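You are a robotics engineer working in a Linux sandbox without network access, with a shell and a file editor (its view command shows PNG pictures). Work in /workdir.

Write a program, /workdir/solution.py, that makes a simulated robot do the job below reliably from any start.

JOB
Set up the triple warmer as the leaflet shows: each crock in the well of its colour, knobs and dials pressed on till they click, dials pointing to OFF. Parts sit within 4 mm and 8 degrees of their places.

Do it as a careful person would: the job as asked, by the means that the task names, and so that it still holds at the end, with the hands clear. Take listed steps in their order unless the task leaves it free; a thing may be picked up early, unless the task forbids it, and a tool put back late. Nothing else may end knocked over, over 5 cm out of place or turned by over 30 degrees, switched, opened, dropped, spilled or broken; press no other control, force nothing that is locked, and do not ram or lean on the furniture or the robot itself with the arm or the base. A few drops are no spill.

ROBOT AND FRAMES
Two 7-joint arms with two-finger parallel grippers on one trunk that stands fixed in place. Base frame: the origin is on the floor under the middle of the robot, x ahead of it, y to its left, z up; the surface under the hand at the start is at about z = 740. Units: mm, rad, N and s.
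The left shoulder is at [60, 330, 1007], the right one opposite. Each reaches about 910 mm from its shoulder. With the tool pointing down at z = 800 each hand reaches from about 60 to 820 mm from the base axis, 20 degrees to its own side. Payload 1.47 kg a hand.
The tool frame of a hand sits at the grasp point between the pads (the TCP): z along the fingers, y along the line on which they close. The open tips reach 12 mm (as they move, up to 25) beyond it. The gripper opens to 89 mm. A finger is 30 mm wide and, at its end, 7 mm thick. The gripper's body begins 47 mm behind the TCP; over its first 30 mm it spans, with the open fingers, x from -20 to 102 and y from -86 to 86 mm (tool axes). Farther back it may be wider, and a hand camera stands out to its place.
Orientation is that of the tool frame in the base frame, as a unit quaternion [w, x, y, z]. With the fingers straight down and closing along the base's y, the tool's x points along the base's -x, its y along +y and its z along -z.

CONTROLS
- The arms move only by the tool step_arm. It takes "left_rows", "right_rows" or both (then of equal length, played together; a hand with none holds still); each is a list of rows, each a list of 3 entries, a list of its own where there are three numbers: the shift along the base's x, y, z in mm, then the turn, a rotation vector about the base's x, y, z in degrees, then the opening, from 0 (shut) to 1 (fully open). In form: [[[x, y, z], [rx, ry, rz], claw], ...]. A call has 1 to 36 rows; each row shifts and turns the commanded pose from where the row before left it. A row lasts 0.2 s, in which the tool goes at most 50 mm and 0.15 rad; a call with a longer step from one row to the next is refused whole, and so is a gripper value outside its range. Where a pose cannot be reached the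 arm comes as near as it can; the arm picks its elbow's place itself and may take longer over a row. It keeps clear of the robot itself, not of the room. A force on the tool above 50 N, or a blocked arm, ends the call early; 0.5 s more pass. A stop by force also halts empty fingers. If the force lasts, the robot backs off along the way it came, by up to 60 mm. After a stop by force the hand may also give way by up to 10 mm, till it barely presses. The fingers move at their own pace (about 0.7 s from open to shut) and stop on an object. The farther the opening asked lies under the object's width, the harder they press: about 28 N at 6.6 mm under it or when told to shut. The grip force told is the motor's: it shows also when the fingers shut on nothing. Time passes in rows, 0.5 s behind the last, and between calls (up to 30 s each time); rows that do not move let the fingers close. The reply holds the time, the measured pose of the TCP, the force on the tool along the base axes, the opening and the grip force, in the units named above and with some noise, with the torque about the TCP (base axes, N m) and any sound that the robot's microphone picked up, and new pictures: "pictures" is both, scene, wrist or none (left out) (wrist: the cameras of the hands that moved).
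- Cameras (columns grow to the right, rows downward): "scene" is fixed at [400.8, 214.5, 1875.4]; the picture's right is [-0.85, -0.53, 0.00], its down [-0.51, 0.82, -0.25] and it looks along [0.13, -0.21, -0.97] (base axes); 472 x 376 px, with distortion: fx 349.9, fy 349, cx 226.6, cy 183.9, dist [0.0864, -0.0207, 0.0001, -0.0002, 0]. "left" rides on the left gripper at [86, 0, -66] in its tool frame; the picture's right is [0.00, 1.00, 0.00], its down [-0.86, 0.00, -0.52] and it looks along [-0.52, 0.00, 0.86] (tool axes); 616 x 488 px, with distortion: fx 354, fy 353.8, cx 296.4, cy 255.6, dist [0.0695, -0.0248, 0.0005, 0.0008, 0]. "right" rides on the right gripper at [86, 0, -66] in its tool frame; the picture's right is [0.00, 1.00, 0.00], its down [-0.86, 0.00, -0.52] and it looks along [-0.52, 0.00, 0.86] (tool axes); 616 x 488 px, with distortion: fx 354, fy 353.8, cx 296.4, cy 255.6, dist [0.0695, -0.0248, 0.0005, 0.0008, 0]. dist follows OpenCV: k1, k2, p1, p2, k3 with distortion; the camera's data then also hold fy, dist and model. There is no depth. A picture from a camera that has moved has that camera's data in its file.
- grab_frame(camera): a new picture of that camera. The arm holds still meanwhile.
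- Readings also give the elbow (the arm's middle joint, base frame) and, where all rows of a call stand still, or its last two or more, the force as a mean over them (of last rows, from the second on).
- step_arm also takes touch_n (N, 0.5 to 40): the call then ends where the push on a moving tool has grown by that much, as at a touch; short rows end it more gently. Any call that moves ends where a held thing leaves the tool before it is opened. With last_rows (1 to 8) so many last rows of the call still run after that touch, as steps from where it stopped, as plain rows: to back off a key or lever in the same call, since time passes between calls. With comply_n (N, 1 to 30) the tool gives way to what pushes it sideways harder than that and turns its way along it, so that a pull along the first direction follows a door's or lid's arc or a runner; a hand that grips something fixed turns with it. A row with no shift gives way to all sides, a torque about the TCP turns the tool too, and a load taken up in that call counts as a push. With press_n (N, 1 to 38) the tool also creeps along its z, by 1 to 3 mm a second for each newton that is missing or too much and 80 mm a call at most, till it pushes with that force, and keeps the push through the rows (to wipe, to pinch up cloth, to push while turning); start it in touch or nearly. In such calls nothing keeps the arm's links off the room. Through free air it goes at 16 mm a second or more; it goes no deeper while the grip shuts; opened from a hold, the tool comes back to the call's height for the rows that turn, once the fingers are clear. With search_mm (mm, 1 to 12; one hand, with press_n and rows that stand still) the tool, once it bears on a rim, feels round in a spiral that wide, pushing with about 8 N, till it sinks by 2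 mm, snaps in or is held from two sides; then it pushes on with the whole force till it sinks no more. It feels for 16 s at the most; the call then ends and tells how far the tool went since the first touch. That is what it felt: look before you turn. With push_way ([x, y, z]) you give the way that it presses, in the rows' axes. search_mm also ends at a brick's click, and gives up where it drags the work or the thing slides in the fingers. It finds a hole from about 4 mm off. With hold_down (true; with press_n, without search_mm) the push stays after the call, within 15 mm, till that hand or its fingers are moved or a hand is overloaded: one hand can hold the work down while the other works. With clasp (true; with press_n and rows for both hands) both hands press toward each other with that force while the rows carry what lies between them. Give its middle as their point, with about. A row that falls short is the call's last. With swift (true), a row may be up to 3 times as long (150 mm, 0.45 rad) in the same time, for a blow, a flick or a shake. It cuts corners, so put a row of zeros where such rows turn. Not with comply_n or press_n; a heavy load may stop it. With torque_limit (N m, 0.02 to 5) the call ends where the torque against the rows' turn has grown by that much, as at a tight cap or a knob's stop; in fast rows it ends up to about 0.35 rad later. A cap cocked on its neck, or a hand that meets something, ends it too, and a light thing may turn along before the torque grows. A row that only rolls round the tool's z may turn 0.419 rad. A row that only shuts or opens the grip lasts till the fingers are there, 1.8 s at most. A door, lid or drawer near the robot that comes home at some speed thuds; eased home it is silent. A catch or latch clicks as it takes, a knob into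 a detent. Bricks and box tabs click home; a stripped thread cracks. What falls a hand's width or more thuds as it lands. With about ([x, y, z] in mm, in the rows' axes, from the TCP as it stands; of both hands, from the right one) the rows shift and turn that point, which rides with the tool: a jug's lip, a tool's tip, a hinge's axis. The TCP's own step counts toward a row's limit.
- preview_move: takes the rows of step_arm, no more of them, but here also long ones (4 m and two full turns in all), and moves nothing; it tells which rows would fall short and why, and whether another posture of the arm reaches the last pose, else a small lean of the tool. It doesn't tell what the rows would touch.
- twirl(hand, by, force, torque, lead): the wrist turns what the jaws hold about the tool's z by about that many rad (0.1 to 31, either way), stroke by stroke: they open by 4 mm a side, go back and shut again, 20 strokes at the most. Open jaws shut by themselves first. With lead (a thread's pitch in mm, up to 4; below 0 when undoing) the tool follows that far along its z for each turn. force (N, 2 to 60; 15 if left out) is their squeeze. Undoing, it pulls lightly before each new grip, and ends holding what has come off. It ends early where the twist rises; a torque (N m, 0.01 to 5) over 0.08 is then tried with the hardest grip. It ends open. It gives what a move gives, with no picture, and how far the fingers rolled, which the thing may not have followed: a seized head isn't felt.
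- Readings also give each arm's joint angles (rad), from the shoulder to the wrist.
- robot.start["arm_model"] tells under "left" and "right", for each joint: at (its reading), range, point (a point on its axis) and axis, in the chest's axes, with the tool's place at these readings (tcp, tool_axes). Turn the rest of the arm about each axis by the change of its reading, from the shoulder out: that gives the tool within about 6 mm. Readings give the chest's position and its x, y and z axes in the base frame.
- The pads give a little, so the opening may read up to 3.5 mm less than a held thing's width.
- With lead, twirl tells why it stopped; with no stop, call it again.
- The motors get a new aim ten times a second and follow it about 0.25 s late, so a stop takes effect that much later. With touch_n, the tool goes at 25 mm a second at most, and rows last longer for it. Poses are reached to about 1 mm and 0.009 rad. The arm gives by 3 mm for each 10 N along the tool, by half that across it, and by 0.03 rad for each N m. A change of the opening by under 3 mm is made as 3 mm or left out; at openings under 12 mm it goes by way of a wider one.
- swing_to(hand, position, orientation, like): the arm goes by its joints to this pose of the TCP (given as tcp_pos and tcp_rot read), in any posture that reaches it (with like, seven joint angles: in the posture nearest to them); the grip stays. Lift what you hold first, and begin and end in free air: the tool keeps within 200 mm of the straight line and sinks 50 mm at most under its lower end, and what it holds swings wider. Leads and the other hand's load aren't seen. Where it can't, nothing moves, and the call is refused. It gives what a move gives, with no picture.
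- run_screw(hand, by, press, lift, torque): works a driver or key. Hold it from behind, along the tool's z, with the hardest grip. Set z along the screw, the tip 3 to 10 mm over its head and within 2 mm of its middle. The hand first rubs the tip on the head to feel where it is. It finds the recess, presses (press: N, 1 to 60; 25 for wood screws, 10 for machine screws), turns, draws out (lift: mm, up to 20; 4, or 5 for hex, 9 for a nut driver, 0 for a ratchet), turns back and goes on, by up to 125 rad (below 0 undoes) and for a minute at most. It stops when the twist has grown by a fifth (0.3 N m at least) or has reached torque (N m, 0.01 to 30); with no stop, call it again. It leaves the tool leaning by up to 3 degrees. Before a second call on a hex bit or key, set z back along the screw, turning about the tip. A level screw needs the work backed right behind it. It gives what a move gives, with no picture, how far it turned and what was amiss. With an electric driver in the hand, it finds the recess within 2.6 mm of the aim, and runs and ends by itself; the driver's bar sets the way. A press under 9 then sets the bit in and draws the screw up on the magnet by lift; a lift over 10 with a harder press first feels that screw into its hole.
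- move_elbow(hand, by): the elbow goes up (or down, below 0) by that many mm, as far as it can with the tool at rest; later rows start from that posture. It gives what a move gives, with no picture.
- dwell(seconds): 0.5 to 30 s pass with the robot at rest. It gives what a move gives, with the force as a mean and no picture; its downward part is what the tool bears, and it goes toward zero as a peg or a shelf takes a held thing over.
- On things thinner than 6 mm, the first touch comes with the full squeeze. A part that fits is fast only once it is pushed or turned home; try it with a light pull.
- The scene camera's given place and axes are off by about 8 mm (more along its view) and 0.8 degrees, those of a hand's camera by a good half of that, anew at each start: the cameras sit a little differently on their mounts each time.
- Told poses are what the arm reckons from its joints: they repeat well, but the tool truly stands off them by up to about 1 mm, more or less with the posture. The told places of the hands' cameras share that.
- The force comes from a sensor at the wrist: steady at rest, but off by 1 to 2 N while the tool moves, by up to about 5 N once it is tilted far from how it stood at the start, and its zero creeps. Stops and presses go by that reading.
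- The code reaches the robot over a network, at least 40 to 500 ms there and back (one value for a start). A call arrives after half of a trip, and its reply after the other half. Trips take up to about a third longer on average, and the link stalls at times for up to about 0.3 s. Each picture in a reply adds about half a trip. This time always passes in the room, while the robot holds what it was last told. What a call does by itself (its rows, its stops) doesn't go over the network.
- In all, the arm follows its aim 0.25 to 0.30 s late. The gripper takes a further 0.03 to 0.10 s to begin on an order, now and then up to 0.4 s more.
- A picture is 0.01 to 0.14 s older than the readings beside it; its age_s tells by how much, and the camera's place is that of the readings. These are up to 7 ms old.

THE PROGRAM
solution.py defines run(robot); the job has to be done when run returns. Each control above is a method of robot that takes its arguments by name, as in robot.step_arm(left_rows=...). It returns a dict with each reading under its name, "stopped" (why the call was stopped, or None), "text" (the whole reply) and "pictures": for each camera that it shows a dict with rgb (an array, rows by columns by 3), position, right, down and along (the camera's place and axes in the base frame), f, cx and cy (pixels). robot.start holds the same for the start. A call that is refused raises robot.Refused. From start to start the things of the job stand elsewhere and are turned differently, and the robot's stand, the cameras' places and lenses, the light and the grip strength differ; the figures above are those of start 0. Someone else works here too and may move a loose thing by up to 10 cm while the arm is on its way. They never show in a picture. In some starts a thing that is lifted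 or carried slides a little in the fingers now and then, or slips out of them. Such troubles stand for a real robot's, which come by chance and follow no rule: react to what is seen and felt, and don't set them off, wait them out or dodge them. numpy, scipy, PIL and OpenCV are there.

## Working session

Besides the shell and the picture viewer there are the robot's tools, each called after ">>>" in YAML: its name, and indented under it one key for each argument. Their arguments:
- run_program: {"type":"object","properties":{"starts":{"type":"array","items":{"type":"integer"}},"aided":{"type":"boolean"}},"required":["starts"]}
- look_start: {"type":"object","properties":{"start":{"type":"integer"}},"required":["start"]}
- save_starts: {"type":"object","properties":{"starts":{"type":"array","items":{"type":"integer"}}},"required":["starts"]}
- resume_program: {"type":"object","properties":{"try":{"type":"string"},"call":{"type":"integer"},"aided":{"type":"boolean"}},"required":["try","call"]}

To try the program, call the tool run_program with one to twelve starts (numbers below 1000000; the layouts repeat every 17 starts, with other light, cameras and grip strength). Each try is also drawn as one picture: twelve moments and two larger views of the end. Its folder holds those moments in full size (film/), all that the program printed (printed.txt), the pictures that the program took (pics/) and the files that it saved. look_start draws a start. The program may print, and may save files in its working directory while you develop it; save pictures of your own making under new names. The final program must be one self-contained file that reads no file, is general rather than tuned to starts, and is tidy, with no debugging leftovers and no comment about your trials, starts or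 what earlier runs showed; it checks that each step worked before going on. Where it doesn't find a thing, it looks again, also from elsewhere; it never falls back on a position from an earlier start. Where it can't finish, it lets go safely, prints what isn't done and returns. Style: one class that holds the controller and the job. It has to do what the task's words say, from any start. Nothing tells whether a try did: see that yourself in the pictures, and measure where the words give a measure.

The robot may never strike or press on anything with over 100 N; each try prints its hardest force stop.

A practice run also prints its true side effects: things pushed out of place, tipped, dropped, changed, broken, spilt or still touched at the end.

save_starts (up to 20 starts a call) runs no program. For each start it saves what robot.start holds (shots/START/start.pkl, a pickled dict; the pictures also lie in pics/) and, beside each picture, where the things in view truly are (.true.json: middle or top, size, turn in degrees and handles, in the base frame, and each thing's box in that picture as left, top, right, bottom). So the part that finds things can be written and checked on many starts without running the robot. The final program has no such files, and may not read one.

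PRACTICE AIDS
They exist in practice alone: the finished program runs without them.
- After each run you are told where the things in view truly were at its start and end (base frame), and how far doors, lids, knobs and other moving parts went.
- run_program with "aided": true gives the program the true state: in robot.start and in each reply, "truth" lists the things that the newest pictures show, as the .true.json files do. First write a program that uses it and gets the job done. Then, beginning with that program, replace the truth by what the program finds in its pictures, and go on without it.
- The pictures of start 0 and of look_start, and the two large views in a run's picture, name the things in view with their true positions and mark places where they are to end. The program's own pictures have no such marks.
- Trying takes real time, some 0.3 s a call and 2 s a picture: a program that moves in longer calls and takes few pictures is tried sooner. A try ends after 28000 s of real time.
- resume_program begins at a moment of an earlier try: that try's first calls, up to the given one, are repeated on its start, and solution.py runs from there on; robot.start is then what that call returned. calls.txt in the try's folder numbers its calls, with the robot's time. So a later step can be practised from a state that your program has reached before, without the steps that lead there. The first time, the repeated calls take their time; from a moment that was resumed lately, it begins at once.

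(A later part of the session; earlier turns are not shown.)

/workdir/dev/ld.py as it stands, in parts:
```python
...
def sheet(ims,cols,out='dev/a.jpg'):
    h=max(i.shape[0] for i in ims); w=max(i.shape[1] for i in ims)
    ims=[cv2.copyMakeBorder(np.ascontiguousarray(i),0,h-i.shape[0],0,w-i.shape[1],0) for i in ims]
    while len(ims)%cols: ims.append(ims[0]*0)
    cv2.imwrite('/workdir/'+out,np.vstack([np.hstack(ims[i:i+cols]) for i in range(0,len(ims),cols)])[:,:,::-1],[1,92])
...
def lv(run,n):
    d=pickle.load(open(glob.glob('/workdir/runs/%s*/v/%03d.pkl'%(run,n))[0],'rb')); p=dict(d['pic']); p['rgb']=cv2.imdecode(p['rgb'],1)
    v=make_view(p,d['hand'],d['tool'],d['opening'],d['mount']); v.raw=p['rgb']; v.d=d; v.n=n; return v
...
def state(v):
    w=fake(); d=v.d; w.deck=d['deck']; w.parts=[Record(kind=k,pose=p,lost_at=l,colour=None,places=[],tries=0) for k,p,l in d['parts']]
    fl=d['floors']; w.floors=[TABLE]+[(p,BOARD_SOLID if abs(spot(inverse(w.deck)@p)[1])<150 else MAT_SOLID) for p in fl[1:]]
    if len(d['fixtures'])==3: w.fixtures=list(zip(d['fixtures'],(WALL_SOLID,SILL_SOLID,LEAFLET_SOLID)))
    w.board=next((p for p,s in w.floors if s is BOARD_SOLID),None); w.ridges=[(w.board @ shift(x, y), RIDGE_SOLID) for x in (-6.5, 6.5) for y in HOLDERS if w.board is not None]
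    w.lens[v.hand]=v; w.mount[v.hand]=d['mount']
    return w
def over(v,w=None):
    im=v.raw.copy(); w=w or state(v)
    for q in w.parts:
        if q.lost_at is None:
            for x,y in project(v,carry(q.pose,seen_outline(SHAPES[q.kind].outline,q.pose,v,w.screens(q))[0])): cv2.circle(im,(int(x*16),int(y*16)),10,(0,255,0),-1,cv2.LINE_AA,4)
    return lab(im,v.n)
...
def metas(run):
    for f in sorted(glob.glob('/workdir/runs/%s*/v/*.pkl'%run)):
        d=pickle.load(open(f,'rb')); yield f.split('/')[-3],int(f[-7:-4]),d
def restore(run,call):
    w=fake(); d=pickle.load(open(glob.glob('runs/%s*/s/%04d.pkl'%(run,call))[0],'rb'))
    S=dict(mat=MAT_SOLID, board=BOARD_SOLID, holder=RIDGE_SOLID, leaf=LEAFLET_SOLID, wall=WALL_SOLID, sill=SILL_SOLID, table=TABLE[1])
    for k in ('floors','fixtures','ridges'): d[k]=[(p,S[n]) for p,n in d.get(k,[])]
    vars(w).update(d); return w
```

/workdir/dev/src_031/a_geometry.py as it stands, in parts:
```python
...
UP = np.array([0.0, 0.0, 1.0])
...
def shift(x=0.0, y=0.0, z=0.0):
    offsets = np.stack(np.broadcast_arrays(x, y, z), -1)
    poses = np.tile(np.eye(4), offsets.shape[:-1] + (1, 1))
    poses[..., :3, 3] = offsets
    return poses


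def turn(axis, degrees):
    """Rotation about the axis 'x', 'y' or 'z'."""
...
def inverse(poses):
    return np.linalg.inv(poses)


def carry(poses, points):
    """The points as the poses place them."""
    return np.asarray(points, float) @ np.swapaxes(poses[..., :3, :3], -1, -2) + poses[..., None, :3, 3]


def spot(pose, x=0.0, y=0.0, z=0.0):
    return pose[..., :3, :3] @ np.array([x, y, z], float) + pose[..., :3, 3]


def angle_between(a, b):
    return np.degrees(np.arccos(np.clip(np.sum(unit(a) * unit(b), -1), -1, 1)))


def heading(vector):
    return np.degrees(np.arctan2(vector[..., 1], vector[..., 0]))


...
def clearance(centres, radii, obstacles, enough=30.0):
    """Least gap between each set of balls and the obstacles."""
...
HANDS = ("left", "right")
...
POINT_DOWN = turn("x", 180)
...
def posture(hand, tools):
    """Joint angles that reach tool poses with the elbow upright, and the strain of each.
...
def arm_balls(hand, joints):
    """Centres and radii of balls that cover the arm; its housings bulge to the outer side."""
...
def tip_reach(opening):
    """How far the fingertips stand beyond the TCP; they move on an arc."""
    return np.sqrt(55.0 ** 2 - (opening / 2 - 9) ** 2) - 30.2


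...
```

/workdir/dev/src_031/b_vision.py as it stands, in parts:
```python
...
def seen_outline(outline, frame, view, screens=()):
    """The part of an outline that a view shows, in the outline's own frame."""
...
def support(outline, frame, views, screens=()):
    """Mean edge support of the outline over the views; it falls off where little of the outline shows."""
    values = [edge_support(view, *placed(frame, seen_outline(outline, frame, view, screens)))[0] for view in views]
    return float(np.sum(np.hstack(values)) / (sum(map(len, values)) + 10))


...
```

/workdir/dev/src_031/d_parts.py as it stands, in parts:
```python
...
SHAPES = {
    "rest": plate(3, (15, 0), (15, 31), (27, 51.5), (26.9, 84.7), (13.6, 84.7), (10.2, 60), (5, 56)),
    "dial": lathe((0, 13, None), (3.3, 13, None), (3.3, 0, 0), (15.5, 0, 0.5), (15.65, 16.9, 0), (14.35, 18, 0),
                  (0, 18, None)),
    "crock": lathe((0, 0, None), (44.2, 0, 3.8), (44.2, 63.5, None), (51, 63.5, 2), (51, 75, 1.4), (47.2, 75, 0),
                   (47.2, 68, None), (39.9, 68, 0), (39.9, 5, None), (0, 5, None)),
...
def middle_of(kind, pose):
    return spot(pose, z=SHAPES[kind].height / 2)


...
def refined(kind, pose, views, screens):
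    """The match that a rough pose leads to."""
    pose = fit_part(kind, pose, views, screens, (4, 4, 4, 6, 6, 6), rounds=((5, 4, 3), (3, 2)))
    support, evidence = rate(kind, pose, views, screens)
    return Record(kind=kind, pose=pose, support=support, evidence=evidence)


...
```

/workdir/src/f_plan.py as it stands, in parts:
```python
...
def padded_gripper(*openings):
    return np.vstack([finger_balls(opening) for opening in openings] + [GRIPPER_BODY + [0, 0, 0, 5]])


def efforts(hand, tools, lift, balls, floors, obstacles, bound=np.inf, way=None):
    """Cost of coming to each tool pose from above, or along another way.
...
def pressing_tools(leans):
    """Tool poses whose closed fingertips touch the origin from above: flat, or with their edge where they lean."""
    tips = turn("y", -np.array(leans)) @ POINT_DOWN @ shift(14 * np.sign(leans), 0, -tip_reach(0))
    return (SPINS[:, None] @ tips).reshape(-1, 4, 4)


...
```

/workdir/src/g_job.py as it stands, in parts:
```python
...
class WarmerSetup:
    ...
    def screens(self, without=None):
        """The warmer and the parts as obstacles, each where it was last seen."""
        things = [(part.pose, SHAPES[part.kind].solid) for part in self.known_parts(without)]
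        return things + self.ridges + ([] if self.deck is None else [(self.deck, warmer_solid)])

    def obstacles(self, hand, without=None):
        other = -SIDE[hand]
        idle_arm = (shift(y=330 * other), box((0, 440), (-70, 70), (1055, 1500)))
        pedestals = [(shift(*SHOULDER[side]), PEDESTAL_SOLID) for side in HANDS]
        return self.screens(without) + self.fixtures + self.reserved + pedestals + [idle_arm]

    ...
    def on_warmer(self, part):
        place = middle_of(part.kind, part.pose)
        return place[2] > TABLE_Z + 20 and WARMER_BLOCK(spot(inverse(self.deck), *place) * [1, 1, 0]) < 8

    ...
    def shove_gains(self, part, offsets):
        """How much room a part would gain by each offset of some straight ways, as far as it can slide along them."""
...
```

View /workdir/runs/040_start143/film.png

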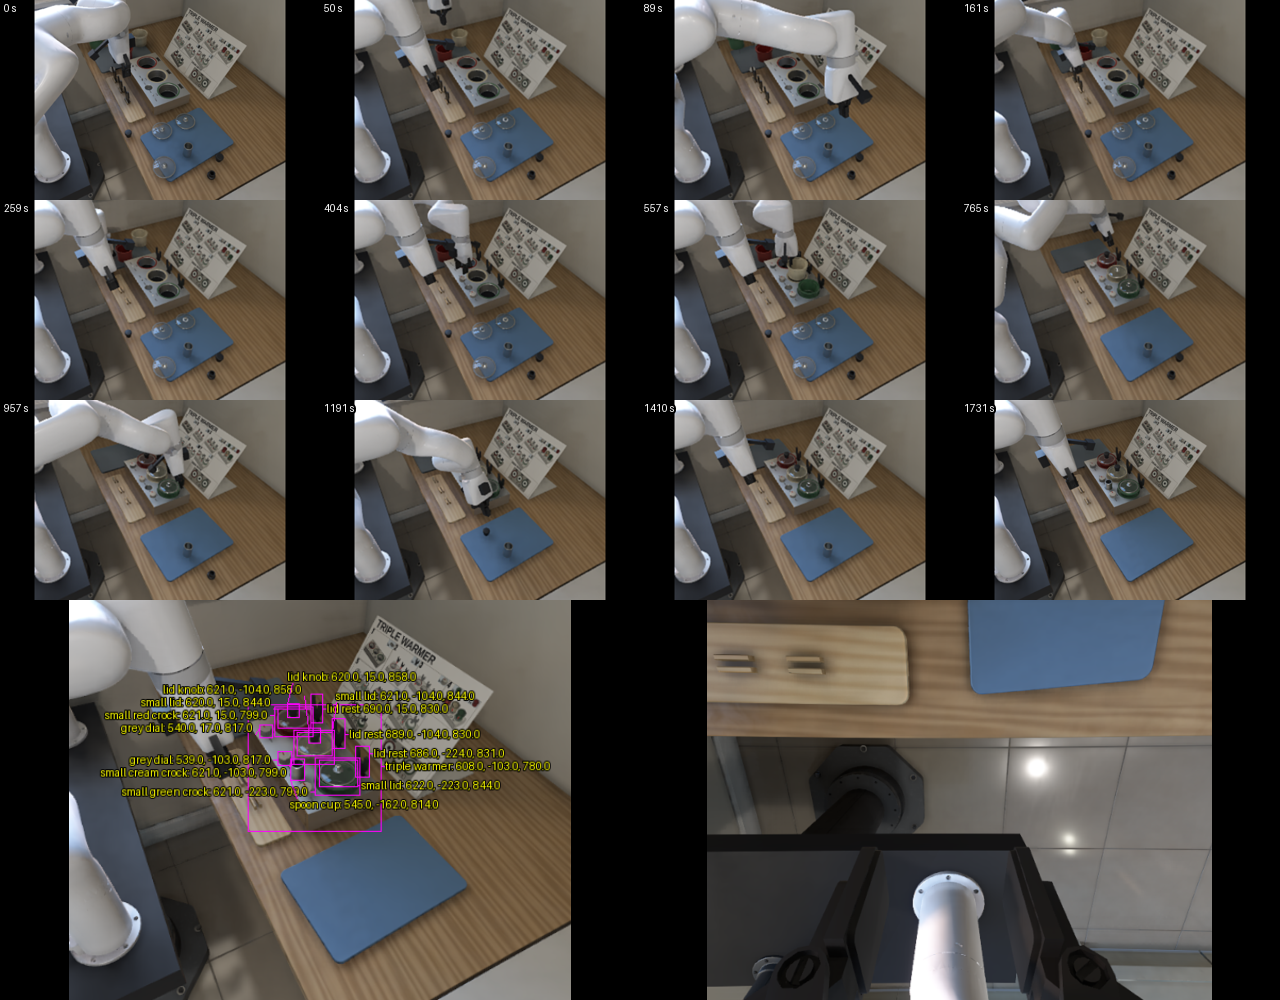

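```bash
cd /workdir && cat src/a_geometry.py src/c_models.py; cat > dev/q61.py <<'E'
exec(open('/workdir/dev/ld.py').read())
run='040_start143'
ims=[over(lv(run,n)) for n in (174,176,179,180,181,182)]
sheet(ims,3)
w=state(lv(run,182)); print(w.deck, inverse(w.deck)@w.fixtures[-1][0])
E
OMP_NUM_THREADS=1 python dev/q61.py
```

```text
"""Sets up the triple warmer in the leaflet's order: lid rests, dials, crocks, lids, knobs, spoon cup.

The hand cameras are calibrated on the warmer's deck.  Parts are found and measured by fitting
their outlines to pictures.  Grips are chosen so that the arm reaches both the part and its seat
without touching anything; where no such grip exists, the part is set down on the way.

Units are mm, N and degrees (joints: rad).  Poses are 4 x 4 matrices, often stacked.
"""
import contextlib
import functools
import itertools
from types import SimpleNamespace as Record

import cv2
import numpy as np
from numpy.lib.stride_tricks import sliding_window_view
from scipy.ndimage import maximum_filter
from scipy.spatial.transform import Rotation

# ---------------------------------------------------------------------------------------------
# Poses
# ---------------------------------------------------------------------------------------------

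UP = np.array([0.0, 0.0, 1.0])


def unit(vectors):
    vectors = np.asarray(vectors, float)
    return vectors / np.maximum(np.linalg.norm(vectors, axis=-1, keepdims=True), 1e-9)


def shift(x=0.0, y=0.0, z=0.0):
    offsets = np.stack(np.broadcast_arrays(x, y, z), -1)
    poses = np.tile(np.eye(4), offsets.shape[:-1] + (1, 1))
    poses[..., :3, 3] = offsets
    return poses


def turn(axis, degrees):
    """Rotation about the axis 'x', 'y' or 'z'."""
    angle = np.radians(degrees)
    i, j = {"x": (1, 2), "y": (2, 0), "z": (0, 1)}[axis]
    poses = np.tile(np.eye(4), np.shape(angle) + (1, 1))
    poses[..., i, i] = poses[..., j, j] = np.cos(angle)
    poses[..., j, i], poses[..., i, j] = np.sin(angle), -np.sin(angle)
    return poses


def twist(step):
    """Pose from a shift followed by a rotation vector (six numbers)."""
    pose = shift(*step[:3])
    pose[:3, :3] = Rotation.from_rotvec(step[3:], degrees=True).as_matrix()
    return pose


def untwist(pose):
    return np.r_[pose[:3, 3], Rotation.from_matrix(pose[:3, :3]).as_rotvec(degrees=True)]


def inverse(poses):
    return np.linalg.inv(poses)


def carry(poses, points):
    """The points as the poses place them."""
    return np.asarray(points, float) @ np.swapaxes(poses[..., :3, :3], -1, -2) + poses[..., None, :3, 3]


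def spot(pose, x=0.0, y=0.0, z=0.0):
    return pose[..., :3, :3] @ np.array([x, y, z], float) + pose[..., :3, 3]


def angle_between(a, b):
    return np.degrees(np.arccos(np.clip(np.sum(unit(a) * unit(b), -1), -1, 1)))


def heading(vector):
    return np.degrees(np.arctan2(vector[..., 1], vector[..., 0]))


def wrapped(degrees, period=360):
    return (degrees + period / 2) % period - period / 2


# ---------------------------------------------------------------------------------------------
# Solids: functions that give the signed distance of points.  An obstacle is a pose and a solid.
# ---------------------------------------------------------------------------------------------

def bounded(*excesses):
    """Signed distance to a shape from the distances to its bounds in perpendicular directions."""
    outside = np.sqrt(sum(np.maximum(excess, 0) ** 2 for excess in excesses))
    return outside + np.minimum(np.maximum.reduce(excesses), 0)


def box(*limits):
    middle, half = np.mean(limits, 1), np.ptp(limits, axis=1) / 2
    return lambda points: bounded(*np.moveaxis(np.abs(points - middle) - half, -1, 0))


def polygon_field(corners, cell=0.25, border=40):
    """Signed distance to a polygon, as a function of its two coordinates."""
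    low, high = corners.min(0) - border, corners.max(0) + border
    inside = np.zeros(np.int32((high - low) / cell) + 2, np.uint8)
    cv2.fillPoly(inside, [np.int32(np.round((corners - low) / cell))[:, ::-1]], 1)
    table = cell * (cv2.distanceTransform(1 - inside, cv2.DIST_L2, 5) - cv2.distanceTransform(inside, cv2.DIST_L2, 5))

    def field(a, b):
        near_a, near_b = np.clip(a, low[0], high[0]), np.clip(b, low[1], high[1])
        row, column = np.int32((near_a - low[0]) / cell + 0.5), np.int32((near_b - low[1]) / cell + 0.5)
        return table[row, column] + np.maximum(np.abs(a - near_a), np.abs(b - near_b))
    return field


def clearance(centres, radii, obstacles, enough=30.0):
    """Least gap between each set of balls and the obstacles."""
    gaps = np.full(centres.shape[:-2], enough)
    if not centres.size:
        return gaps
    flat = centres.reshape(-1, *centres.shape[-2:])
    middles = flat.mean(0)
    spreads = np.linalg.norm(flat - middles, axis=-1).max(0) + radii + enough
    for pose, solid in obstacles:
        into = inverse(pose)
        near = solid(carry(into, middles)) < spreads
        if near.any():
            gaps = np.minimum(gaps, (solid(carry(into, centres[..., near, :])) - radii[near]).min(-1))
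    return gaps


def sight_lines(points, eye, length):
    return points[:, None] + np.arange(1.0, length, 2.5)[:, None] * unit(eye - points)[:, None]


def in_sight(points, eye, screens):
    """Which points no obstacle hides from an eye."""
    if not screens or not len(points):
        return np.ones(len(points), bool)
    return clearance(sight_lines(points, eye, 150), np.zeros(60), screens, 1.0) > -0.2


# ---------------------------------------------------------------------------------------------
# The arms and grippers
# ---------------------------------------------------------------------------------------------

HANDS = ("left", "right")
SIDE = {"left": 1, "right": -1}
SHOULDER = {hand: np.array([60.0, 330.0 * side, 1007.0]) for hand, side in SIDE.items()}
UPPER_ARM, FOREARM = np.array([52.5, 0.0, 293.0]), np.array([-77.5, 0.0, 342.5])
WRIST_OFFSET, WRIST_TO_TCP = 76.0, 247.0
UPWARD_STRAIN = 2.0
FULL_OPENING = 89.0
CAMERA_AT = np.array([86.0, 0.0, -66.0])
POINT_DOWN = turn("x", 180)


def joint_signs(hand):
    """The left arm's rolling joints count the other way round."""
    return np.where(np.arange(7) % 2, 1, -SIDE[hand])


def arm_frames(hand, joints):
    """Frames of the elbow, the wrist and the tool at these joint angles."""
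    q = np.moveaxis(np.degrees(joints * joint_signs(hand)), -1, 0)
    elbow = shift(*SHOULDER[hand]) @ turn("z", q[0]) @ turn("y", q[1]) @ turn("z", q[2]) @ shift(*UPPER_ARM)
    wrist = elbow @ turn("y", q[3]) @ shift(*FOREARM) @ turn("z", q[4]) @ turn("y", q[5])
    return elbow, wrist, wrist @ shift(-WRIST_OFFSET, 0, WRIST_TO_TCP) @ turn("z", q[6] + 180)


def posture(hand, tools):
    """Joint angles that reach tool poses with the elbow upright, and the strain of each.

    The strain grows toward full stretch, joint limits and the straight wrist; it is infinite
    where the pose is out of comfortable reach.  The wrist is bent upward only where nothing else serves.
    """
    joints, strain = bent_posture(hand, tools.reshape(-1, 4, 4), 1)
    others = np.flatnonzero(np.isinf(strain) & (tools[..., 2, 2].ravel() > -0.9))
    if len(others):
        upward, extra = bent_posture(hand, tools.reshape(-1, 4, 4)[others], -1)
        others, upward, extra = (values[np.isfinite(extra)] for values in (others, upward, extra))
        joints[others], strain[others] = upward, extra + UPWARD_STRAIN
    return joints.reshape(tools.shape[:-2] + (7,)), strain.reshape(tools.shape[:-2])


def bent_posture(hand, tools, way):
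    """Like posture, with the wrist bent downward (1) or upward (-1)."""
    upper, fore = np.linalg.norm(UPPER_ARM), np.linalg.norm(FOREARM)
    upper_lean, fore_lean = np.arctan2(UPPER_ARM[0], UPPER_ARM[2]), np.arctan2(FOREARM[0], FOREARM[2])
    flange = tools @ turn("z", 180)
    root = spot(tools, z=-WRIST_TO_TCP) - SHOULDER[hand]
    inward = -np.einsum("...ij,...i->...j", flange[..., :2, :2], root[..., :2])
    q7 = np.arctan2(-inward[..., 1], inward[..., 0])
    for _ in range(10):
        offset = np.cos(q7)[..., None] * flange[..., :3, 0] - np.sin(q7)[..., None] * flange[..., :3, 1]
        wrist = root + WRIST_OFFSET * offset
        out, stretch = np.hypot(wrist[..., 0], wrist[..., 1]), np.linalg.norm(wrist, axis=-1)
        bend = np.arccos(np.clip((stretch ** 2 - upper ** 2 - fore ** 2) / (2 * upper * fore), -1, 1))
        q1 = np.arctan2(wrist[..., 1], wrist[..., 0])
        q2 = (np.arctan2(out, wrist[..., 2]) - upper_lean
              - np.arctan2(fore * np.sin(bend), upper + fore * np.cos(bend)))
        q4 = bend + upper_lean - fore_lean
        rest = turn("y", -np.degrees(q2 + q4)) @ turn("z", -np.degrees(q1)) @ flange
        q5 = np.arctan2(way * rest[..., 1, 2], way * rest[..., 0, 2])
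        q6 = way * np.arccos(np.clip(rest[..., 2, 2], -1, 1))
        last, q7 = q7, np.arctan2(way * rest[..., 2, 1], -way * rest[..., 2, 0])
    loads = np.array([(stretch - 560) / 80, (0.8 - np.abs(q6)) / 0.45, (q6 - 2.0) / 0.6, (-1.1 - q6) / 0.4,
                      (np.abs(q7) - 1.6) / 1.2, (np.abs(q5) - 0.9) / 0.8, (q4 - 2.5) / 0.4, (230 - out) / 110,
                      (np.abs(q1) - 1.0) / 0.5])
    reached = (loads.max(0) < 1) & (np.abs(q7 - last) < 0.01)
    strain = np.where(reached, (np.maximum(loads, 0) ** 2).sum(0), np.inf)
    return np.stack([q1, q2, 0 * q1, q4, q5, q6, q7], -1) * joint_signs(hand), strain


def arm_balls(hand, joints):
    """Centres and radii of balls that cover the arm; its housings bulge to the outer side."""
    elbow, wrist, tool = arm_frames(hand, joints)
    fore = [spot(elbow) + part * (spot(wrist) - spot(elbow)) for part in (0.25, 0.5, 0.75)]
    bulge = spot(wrist, y=58 * SIDE[hand])
    centres = [spot(elbow, x=-UPPER_ARM[0]), spot(elbow), *fore, spot(wrist), spot(tool, z=-WRIST_TO_TCP),
               spot(elbow, y=72 * SIDE[hand]), bulge, bulge - 70 * unit(spot(wrist) - spot(elbow))]
    return np.stack(centres, -2), np.array([62.0, 66, 66, 60, 55, 62, 46, 56, 45, 42])


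def tip_reach(opening):
    """How far the fingertips stand beyond the TCP; they move on an arc."""
    return np.sqrt(55.0 ** 2 - (opening / 2 - 9) ** 2) - 30.2


def finger_balls(opening):
    """Rows of centre and radius, in the tool frame."""
    half, tip = opening / 2, tip_reach(opening)
    balls = [(x, half + y, tip, 0) for x in (-15, 0, 15) for y in (0, 7)]
    balls += [(x, half + 3.5, tip - z, 3.5) for x in (-11.5, 0, 11.5) for z in (3.5, 12, 22, 32)]
    balls += [(x, half + 7, tip - z, 6.5) for x in (-4, 4) for z in (16, 26, 36)]
    balls += [(0, half + y, tip - z, 10) for y, z in ((11, 47), (22, 55), (34, 62), (45, 69))]
    return np.array([(x, side * y, z, r) for x, y, z, r in balls for side in (1, -1)])


GRIPPER_BODY = np.array(
    [(x, y, -58, 13) for x in (-11, 11) for y in (-40, -20, 0, 20, 40)]
    + [(0, y, -92, 31) for y in (-24, 0, 24)] + [(0, y, -130, 39) for y in (-12, 12)]
    + [(0, 0, -170, 52), (0, 0, -205, 44), (-44, 0, -93, 25), (-44, 0, -108, 22),
       (93, 0, -80, 21), (70, 0, -98, 10), (50, 0, -112, 10)], float)


def gripper_balls(opening):
    return np.vstack([finger_balls(opening), GRIPPER_BODY])


# ---------------------------------------------------------------------------------------------
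# The warmer.  Its frame lies in the middle of the deck, x toward the slots, y toward OFF.
# ---------------------------------------------------------------------------------------------

TABLE_Z, DECK_HEIGHT = 740.0, 68.0
STATIONS = {"red": 120.0, "cream": 0.0, "green": -120.0}
WELL_X, SLOT_X, SHAFT_X, POCKET = 13.0, 81.0, -69.0, (-62.5, -60.0)
RING = joined([circle(54.45), circle(44.9)])
DECK = joined(
    [circle(radius, 0, WELL_X, y) for y in STATIONS.values() for radius in (54.45, 44.9)]
    + [line((SLOT_X + x, y - 15, 0), (SLOT_X + x, y + 15, 0)) for y in STATIONS.values() for x in (-6.8, 6.8)]
    + [line((x, -183, 0), (x, 183, 0), 6) for x in (-95, 95)]
    + [line((-93, y, 0), (93, y, 0), 6) for y in (-185, 185)]
    + [circle(17.8, 0, *POCKET)])
WARMER_BLOCK = box((-95, 95), (-185, 185), (-DECK_HEIGHT, 0))
WELL_DEPTH, SLOT_DEPTH, POCKET_DEPTH, SHAFT_HEIGHT = 46.0, 20.0, 25.0, 12.0


def warmer_solid(points):
    x, y, z = np.moveaxis(points, -1, 0)
    aside = y - STATIONS["red"] * np.clip(np.round(y / STATIONS["red"]), -1, 1)
    hollows = (np.maximum(np.hypot(x - WELL_X, aside) - 44.9, -WELL_DEPTH - z),
               np.maximum(np.maximum(np.abs(x - SLOT_X) - 3.5, np.abs(aside) - 15.5), -SLOT_DEPTH - z),
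               np.maximum(np.hypot(x - POCKET[0], y - POCKET[1]) - 17.8, -POCKET_DEPTH - z))
    shafts = bounded(np.hypot(x - SHAFT_X, aside) - 2.8, np.abs(z) - SHAFT_HEIGHT)
    return np.minimum(np.maximum(WARMER_BLOCK(points), -np.minimum.reduce(hollows)), shafts)


def deck_outline(eye):
    return DECK


def locate_deck(view):
    """The warmer's rough frame from its three coloured rings, or None."""
    cell = 2.0
    grid = plan_grid((600, 0, TABLE_Z + DECK_HEIGHT), (350, 480), cell)
    rings = maximum_filter(plan_support(*plan_edges(view, grid), RING, cell)[0], 3)
    options = []
    for yaw in range(-40, 41):
        step = np.int32(np.round(spot(turn("z", yaw), y=STATIONS["red"])[:2] / cell))
        row = (np.roll(rings, step, (0, 1)) + rings + np.roll(rings, -step, (0, 1))) / 3
        best = np.unravel_index(row.argmax(), row.shape)
        options.append((row[best], shift(*grid[best]) @ turn("z", yaw) @ shift(-WELL_X)))
    score, frame = max(options, key=lambda option: option[0])
    red, green = (colour_at([view], carry(frame, circle(50, 0, WELL_X, STATIONS[name])[0]))
                  for name in ("red", "green"))
    if score < 0.4 or red is None or green is None:
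        return None
    return frame if redness(red) > redness(green) + 0.4 else None


def calibrate(frame, views):
    """Fits the deck and the camera's error on its mount together; returns both, and their support."""
    stiffness = np.diag(1 / np.square([30, 30, 3, 0.05, 0.05, 5, 5, 5, 5, 0.5, 0.5, 0.5]))
    step = np.zeros(12)
    for reach in (16, 14, 12, 10, 8, 6, 4, 3, 2, 2, 2):
        current, mount = frame @ twist(step[:6]), twist(step[6:])
        rates, misses, weights = [], [], []
        for view in views:
            view.eye = view.told @ mount
            points, tangents = placed(current, DECK)
            found, normals, weight = find_edges(view, points, tangents, reach)
            rates.append(np.c_[pixel_rates(view, points, normals, current),
                               -pixel_rates(view, points, normals, view.eye)])
            misses.append(np.sum((found - project(view, points)) * normals, 1))
            weights.append(0.2 * weight)
        step += robust_step(np.vstack(rates), np.hstack(misses), np.hstack(weights), reach, stiffness, step)
    frame, mount = frame @ twist(step[:6]), twist(step[6:])
    for view in views:
        mount_camera(view, mount)
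    return Record(deck=frame, mount=mount, support=support(deck_outline, frame, views))


[[   1.      0.01   -0.    608.41]
 [  -0.01    1.      0.   -103.89]
 [   0.     -0.      1.    807.37]
 [   0.      0.      0.      1.  ]] [[  0.92  -0.07   0.39 182.71]
 [  0.06   1.     0.03  -1.58]
 [ -0.39   0.     0.92 -67.48]
 [  0.     0.     0.     1.  ]]
```

View /workdir/dev/a.jpg

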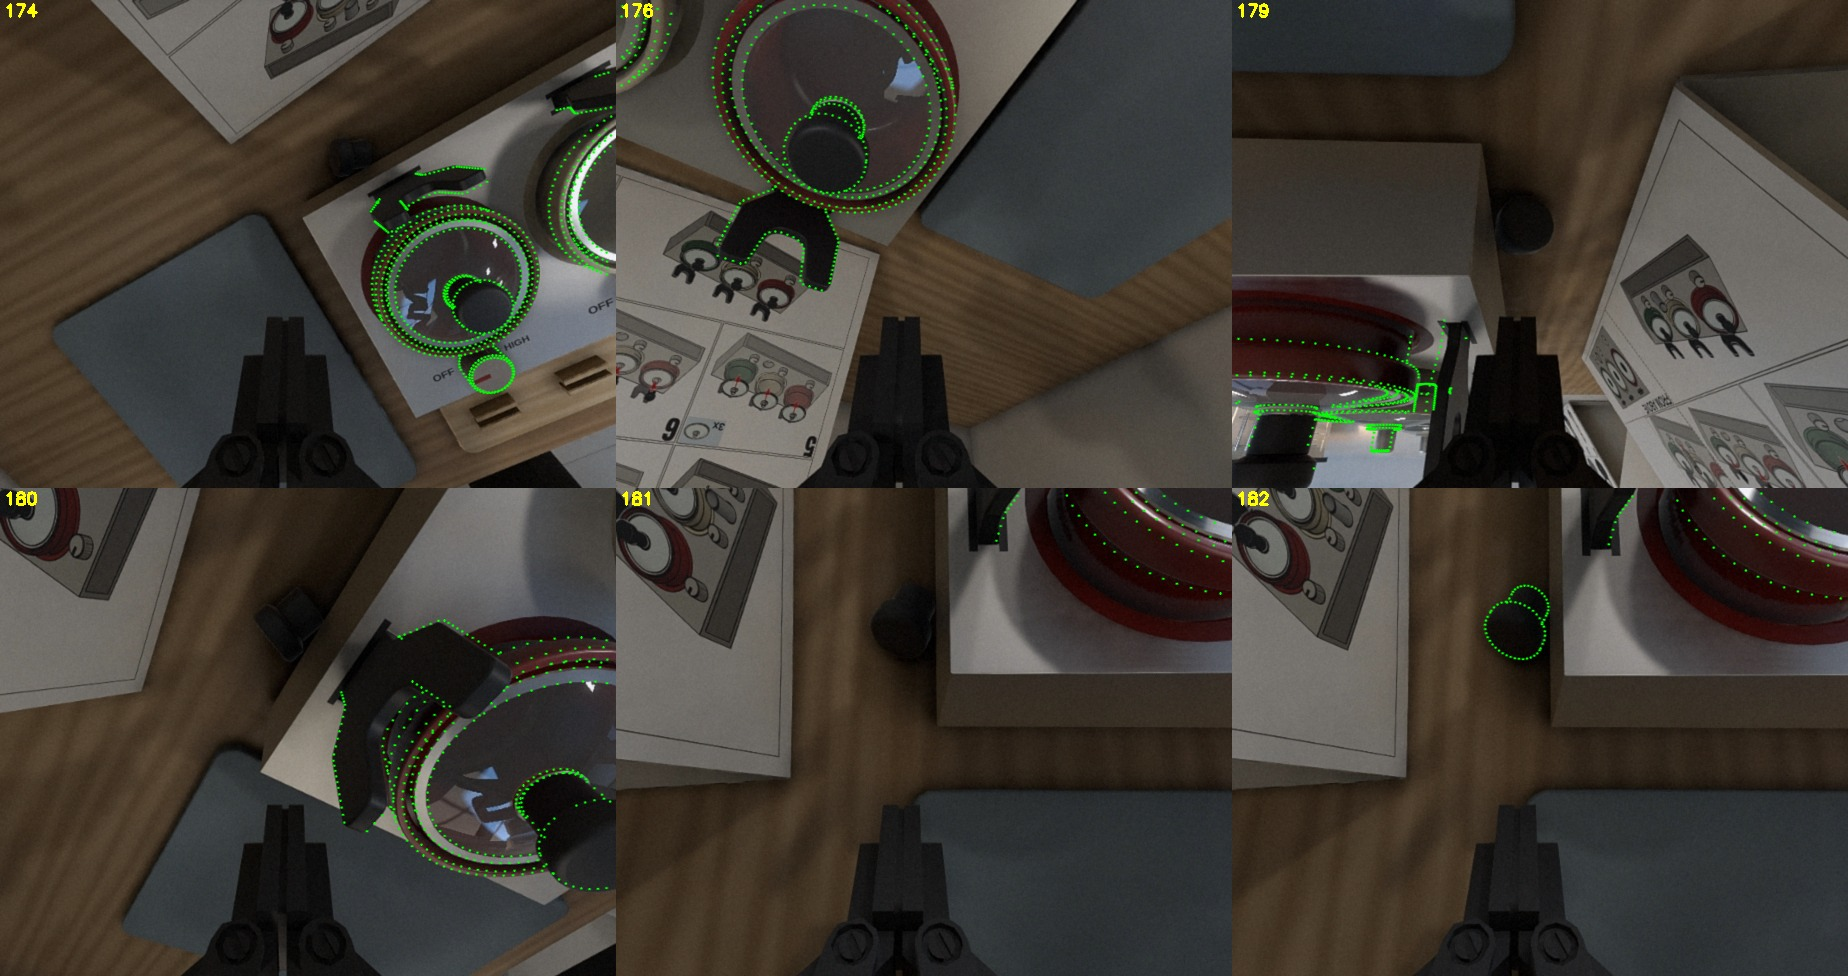

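```bash
cd /workdir && ls runs/040_start143/s | tr '\n' ' '; cat > dev/q62.py <<'E'
exec(open('/workdir/dev/ld.py').read())
w=restore('040_start143',595)
part=min([q for q in w.parts if q.kind=='knob'],key=lambda q:np.linalg.norm(spot(q.pose)-[716,14,752]))
hull, middle = carry(part.pose, SHAPES[part.kind].hull), middle_of(part.kind, part.pose)
top = hull[hull[:, 2] > hull[:, 2].max() - 1].mean(0)
print(top,middle)
ways = spot(turn("z", heading(w.deck[:3, 0]) + np.arange(0, 360, 7.5)), 1)
offsets = np.arange(0, 221, 10.0)[:, None] * ways[:, None]
g=w.shove_gains(part,offsets); print(g.max(1))
leans=list(range(-70,71,10))
for hand in HANDS:
    st=shift(*top)@pressing_tools(leans)
    c=efforts(hand,st,50,padded_gripper(0),w.floors,w.obstacles(hand,part)).reshape(24,-1)
    print(hand); print(np.where(np.isfinite(c),c,-1)[np.isfinite(c).any(1)], np.flatnonzero(np.isfinite(c).any(1))*15)
    # any orientation
    R=(turn('z',np.arange(0,360,10.))[:,None,None]@turn('y',np.arange(0,80,8.))[None,:,None]@turn('z',np.arange(0,360,15.))[None,None]@POINT_DOWN).reshape(-1,4,4)
    corners=np.array([(x,y,tip_reach(0)) for x in(-15,15) for y in(-7,7)])
    low=np.array([ (lambda p:p[p[:,2]<p[:,2].min()+2].mean(0))(carry(r,corners)) for r in R])
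    T=shift(*(top-low).T)@R
    j,s=posture(hand,T); ok=np.isfinite(s)
    b=padded_gripper(0)
    gp=clearance(carry(T[ok],b[:,:3]),b[:,3],w.floors+w.obstacles(hand,part)); ga=clearance(*arm_balls(hand,j[ok]),w.obstacles(hand,part))
    good=(gp>1)&(ga>8)
    print(ok.sum(),good.sum())
    for t,a,b2,s2 in sorted(zip(T[ok][good],gp[good],ga[good],s[ok][good]),key=lambda x:-x[1])[:12]: print('tilt %.0f az %.0f roll %.2f gap %.1f arm %.0f strain %.1f'%(angle_between(t[:3,2],-UP),heading(-t[:3,2]),t[2,1],a,b2,s2), t[:3,0])
E
OMP_NUM_THREADS=1 python dev/q62.py
```

```text
0000.pkl 0060.pkl 0080.pkl 0081.pkl 0102.pkl 0103.pkl 0126.pkl 0127.pkl 0148.pkl 0171.pkl 0181.pkl 0182.pkl 0190.pkl 0195.pkl 0235.pkl 0244.pkl 0251.pkl 0274.pkl 0283.pkl 0284.pkl 0305.pkl 0306.pkl 0330.pkl 0331.pkl 0353.pkl 0354.pkl 0377.pkl 0378.pkl 0400.pkl 0401.pkl 0423.pkl 0424.pkl 0463.pkl 0474.pkl 0475.pkl 0489.pkl 0595.pkl 0604.pkl 0624.pkl 0645.pkl 0667.pkl 0676.pkl 0677.pkl 0686.pkl 0695.pkl 0704.pkl 0713.pkl 0722.pkl 0731.pkl 0740.pkl 0749.pkl 0757.pkl 0766.pkl 0775.pkl 0784.pkl 0793.pkl 0802.pkl 0824.pkl 0825.pkl [726.5   35.21 772.11] [721.08  26.5  755.12]
[28.8  28.54 27.78 26.52 27.09 29.49 26.68 28.44 42.06 42.54 43.26 44.46  4.65 -1.71  -inf  -inf  -inf  -inf  -inf  -inf  -inf  -inf  -inf  -inf  -inf  -inf  -inf  -inf  -inf  -inf  -inf  -inf  -inf
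  -inf  -inf -1.71 -0.4  19.92 30.63 30.84 30.53 28.72 29.44 30.13 29.55 27.14 27.78 28.54]
left
[[-1.   -1.   -1.    1.54 -1.   -1.   -1.   -1.   -1.   -1.   -1.   -1.   -1.   -1.   -1.  ]
 [-1.   -1.   -1.   -1.   -1.   -1.   -1.   -1.   -1.   -1.   -1.    1.56 -1.   -1.   -1.  ]] [ 90 270]
2493 97
tilt 48 az 90 roll -0.72 gap 15.6 arm 30 strain 1.2 [-0.97  0.17 -0.19]
tilt 56 az 90 roll -0.80 gap 14.2 arm 30 strain 1.1 [-0.97  0.14 -0.21]
tilt 56 az 90 roll -0.72 gap 14.1 arm 30 strain 0.8 [-0.87  0.28 -0.41]
tilt 64 az 90 roll -0.87 gap 13.0 arm 23 strain 1.2 [-0.97  0.11 -0.23]
tilt 64 az 90 roll -0.78 gap 12.1 arm 26 strain 0.9 [-0.87  0.22 -0.45]
tilt 56 az 90 roll -0.59 gap 11.2 arm 30 strain 0.6 [-0.71  0.4  -0.59]
tilt 56 az 90 roll 0.59 gap 11.2 arm 30 strain 0.5 [ 0.71 -0.4   0.59]
tilt 48 az 90 roll -0.64 gap 10.9 arm 30 strain 0.8 [-0.87  0.33 -0.37]
tilt 64 az 100 roll -0.87 gap 10.2 arm 30 strain 0.9 [-0.97 -0.06 -0.23]
tilt 48 az 100 roll -0.72 gap 9.7 arm 30 strain 0.9 [-0.98  0.   -0.19]
tilt 64 az 90 roll 0.64 gap 9.5 arm 30 strain 0.7 [ 0.71 -0.31  0.64]
tilt 56 az 100 roll -0.80 gap 9.4 arm 30 strain 0.8 [-0.98 -0.03 -0.21]
right
[] []
1721 0
```

```bash
cd /workdir && cat > dev/q63.py <<'E'
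exec(open('/workdir/dev/ld.py').read())
import re
out=[]
for run in sorted(glob.glob('runs/%s_start*'%sys.argv[1])):
    name=run.split('/')[-1]
    calls=[int(m.group(1)) for m in re.finditer(r'#(\d+) locate ',open(run+'/log.txt').read())]
    ms={n:d['call'] for r,n,d in metas(name)}
    for c in calls:
        ns=[n for n,k in ms.items() if k==c]
        if not ns or ns[0]<26: continue
        n=ns[0]; vs=[lv(name,n-1),lv(name,n)]
        w=state(vs[1])
        for q in w.parts:
            if q.lost_at is not None or w.on_warmer(q): continue
            sc=w.screens(q); o=SHAPES[q.kind].outline
            good=[v for v in vs if np.linalg.norm(spot(v.eye)-spot(q.pose))<450 and len(seen_outline(o,q.pose,v,sc)[0])>0.7*len(o(spot(inverse(q.pose)@v.eye))[0])]
            if good:
                t=time.process_time(); m=refined(q.kind,q.pose,good,sc); t=time.process_time()-t
                s=support(o,m.pose,good,sc)
                out.append((m.support,s,len(good),q.kind))
                if s<0.36: print(name,c,n,q.kind,spot(q.pose),len(good),'%.2f %.2f'%(m.support,s),'d%.0f'%np.linalg.norm(spot(good[0].eye)-spot(q.pose)),'%.2fs'%t,flush=True)
print(len(out))
for k in SHAPES: print(k,np.percentile([o[1] for o in out if o[3]==k],[1,5,25,50]))
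E
OMP_NUM_THREADS=1 timeout 550 python dev/q63.py 040
```

```text
040_start138 167 55 dial [ 433.14 -597.64  743.02] 2 0.00 0.11 d193 0.02s
040_start139 237 73 dial [595.43 369.83 742.29] 2 0.26 0.35 d204 0.02s
040_start139 261 83 dial [596.55 369.37 741.66] 2 0.25 0.34 d205 0.02s
040_start139 284 93 dial [596.32 369.52 741.51] 2 0.26 0.35 d205 0.02s
040_start139 307 103 dial [596.35 369.46 741.54] 2 0.25 0.35 d205 0.02s
040_start139 330 113 dial [596.31 369.55 741.5 ] 2 0.26 0.34 d205 0.02s
040_start139 353 123 dial [596.23 369.58 741.52] 2 0.27 0.35 d205 0.02s
040_start139 376 133 dial [596.23 369.5  741.28] 2 0.23 0.33 d205 0.02s
040_start139 398 143 dial [596.05 369.36 741.41] 2 0.27 0.35 d205 0.02s
040_start139 421 153 dial [596.19 369.53 741.24] 2 0.24 0.34 d204 0.02s
040_start139 468 169 crock [588.52 232.89 750.85] 2 -0.12 -0.02 d262 0.03s
040_start140 170 52 dial [649.91 573.01 740.04] 1 -0.12 0.12 d385 0.01s
040_start141 388 109 lid [ 424.75 -317.43  749.18] 2 0.06 0.15 d233 0.03s
040_start142 238 72 crock [480.42 404.85 750.26] 2 -0.14 -0.08 d255 0.03s
040_start143 195 60 dial [567.64 330.71 749.97] 2 -0.07 -0.04 d200 0.02s
040_start143 631 195 knob [ 406.98 -635.74  756.67] 2 -0.17 -0.11 d188 0.02s
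040_start144 172 55 crock [565.46 379.9  750.45] 2 -0.05 0.02 d263 0.02s
040_start144 238 71 crock [565.46 379.9  750.45] 1 -0.09 -0.02 d390 0.01s
040_start144 287 83 crock [565.46 379.9  750.45] 2 -0.12 -0.06 d260 0.03s
040_start146 162 52 cup [ 462.75 -217.4   772.28] 1 0.07 0.25 d369 0.01s
040_start146 368 103 lid [ 405.7  -287.66  749.4 ] 2 -0.08 -0.01 d228 0.03s
579
rest [0.43 0.58 0.66 0.7 ]
dial [0.11 0.34 0.63 0.69]
crock [-0.06  0.32  0.68  0.74]
lid [0.11 0.54 0.65 0.74]
knob [0.45 0.55 0.67 0.72]
cup [0.34 0.53 0.68 0.72]
```

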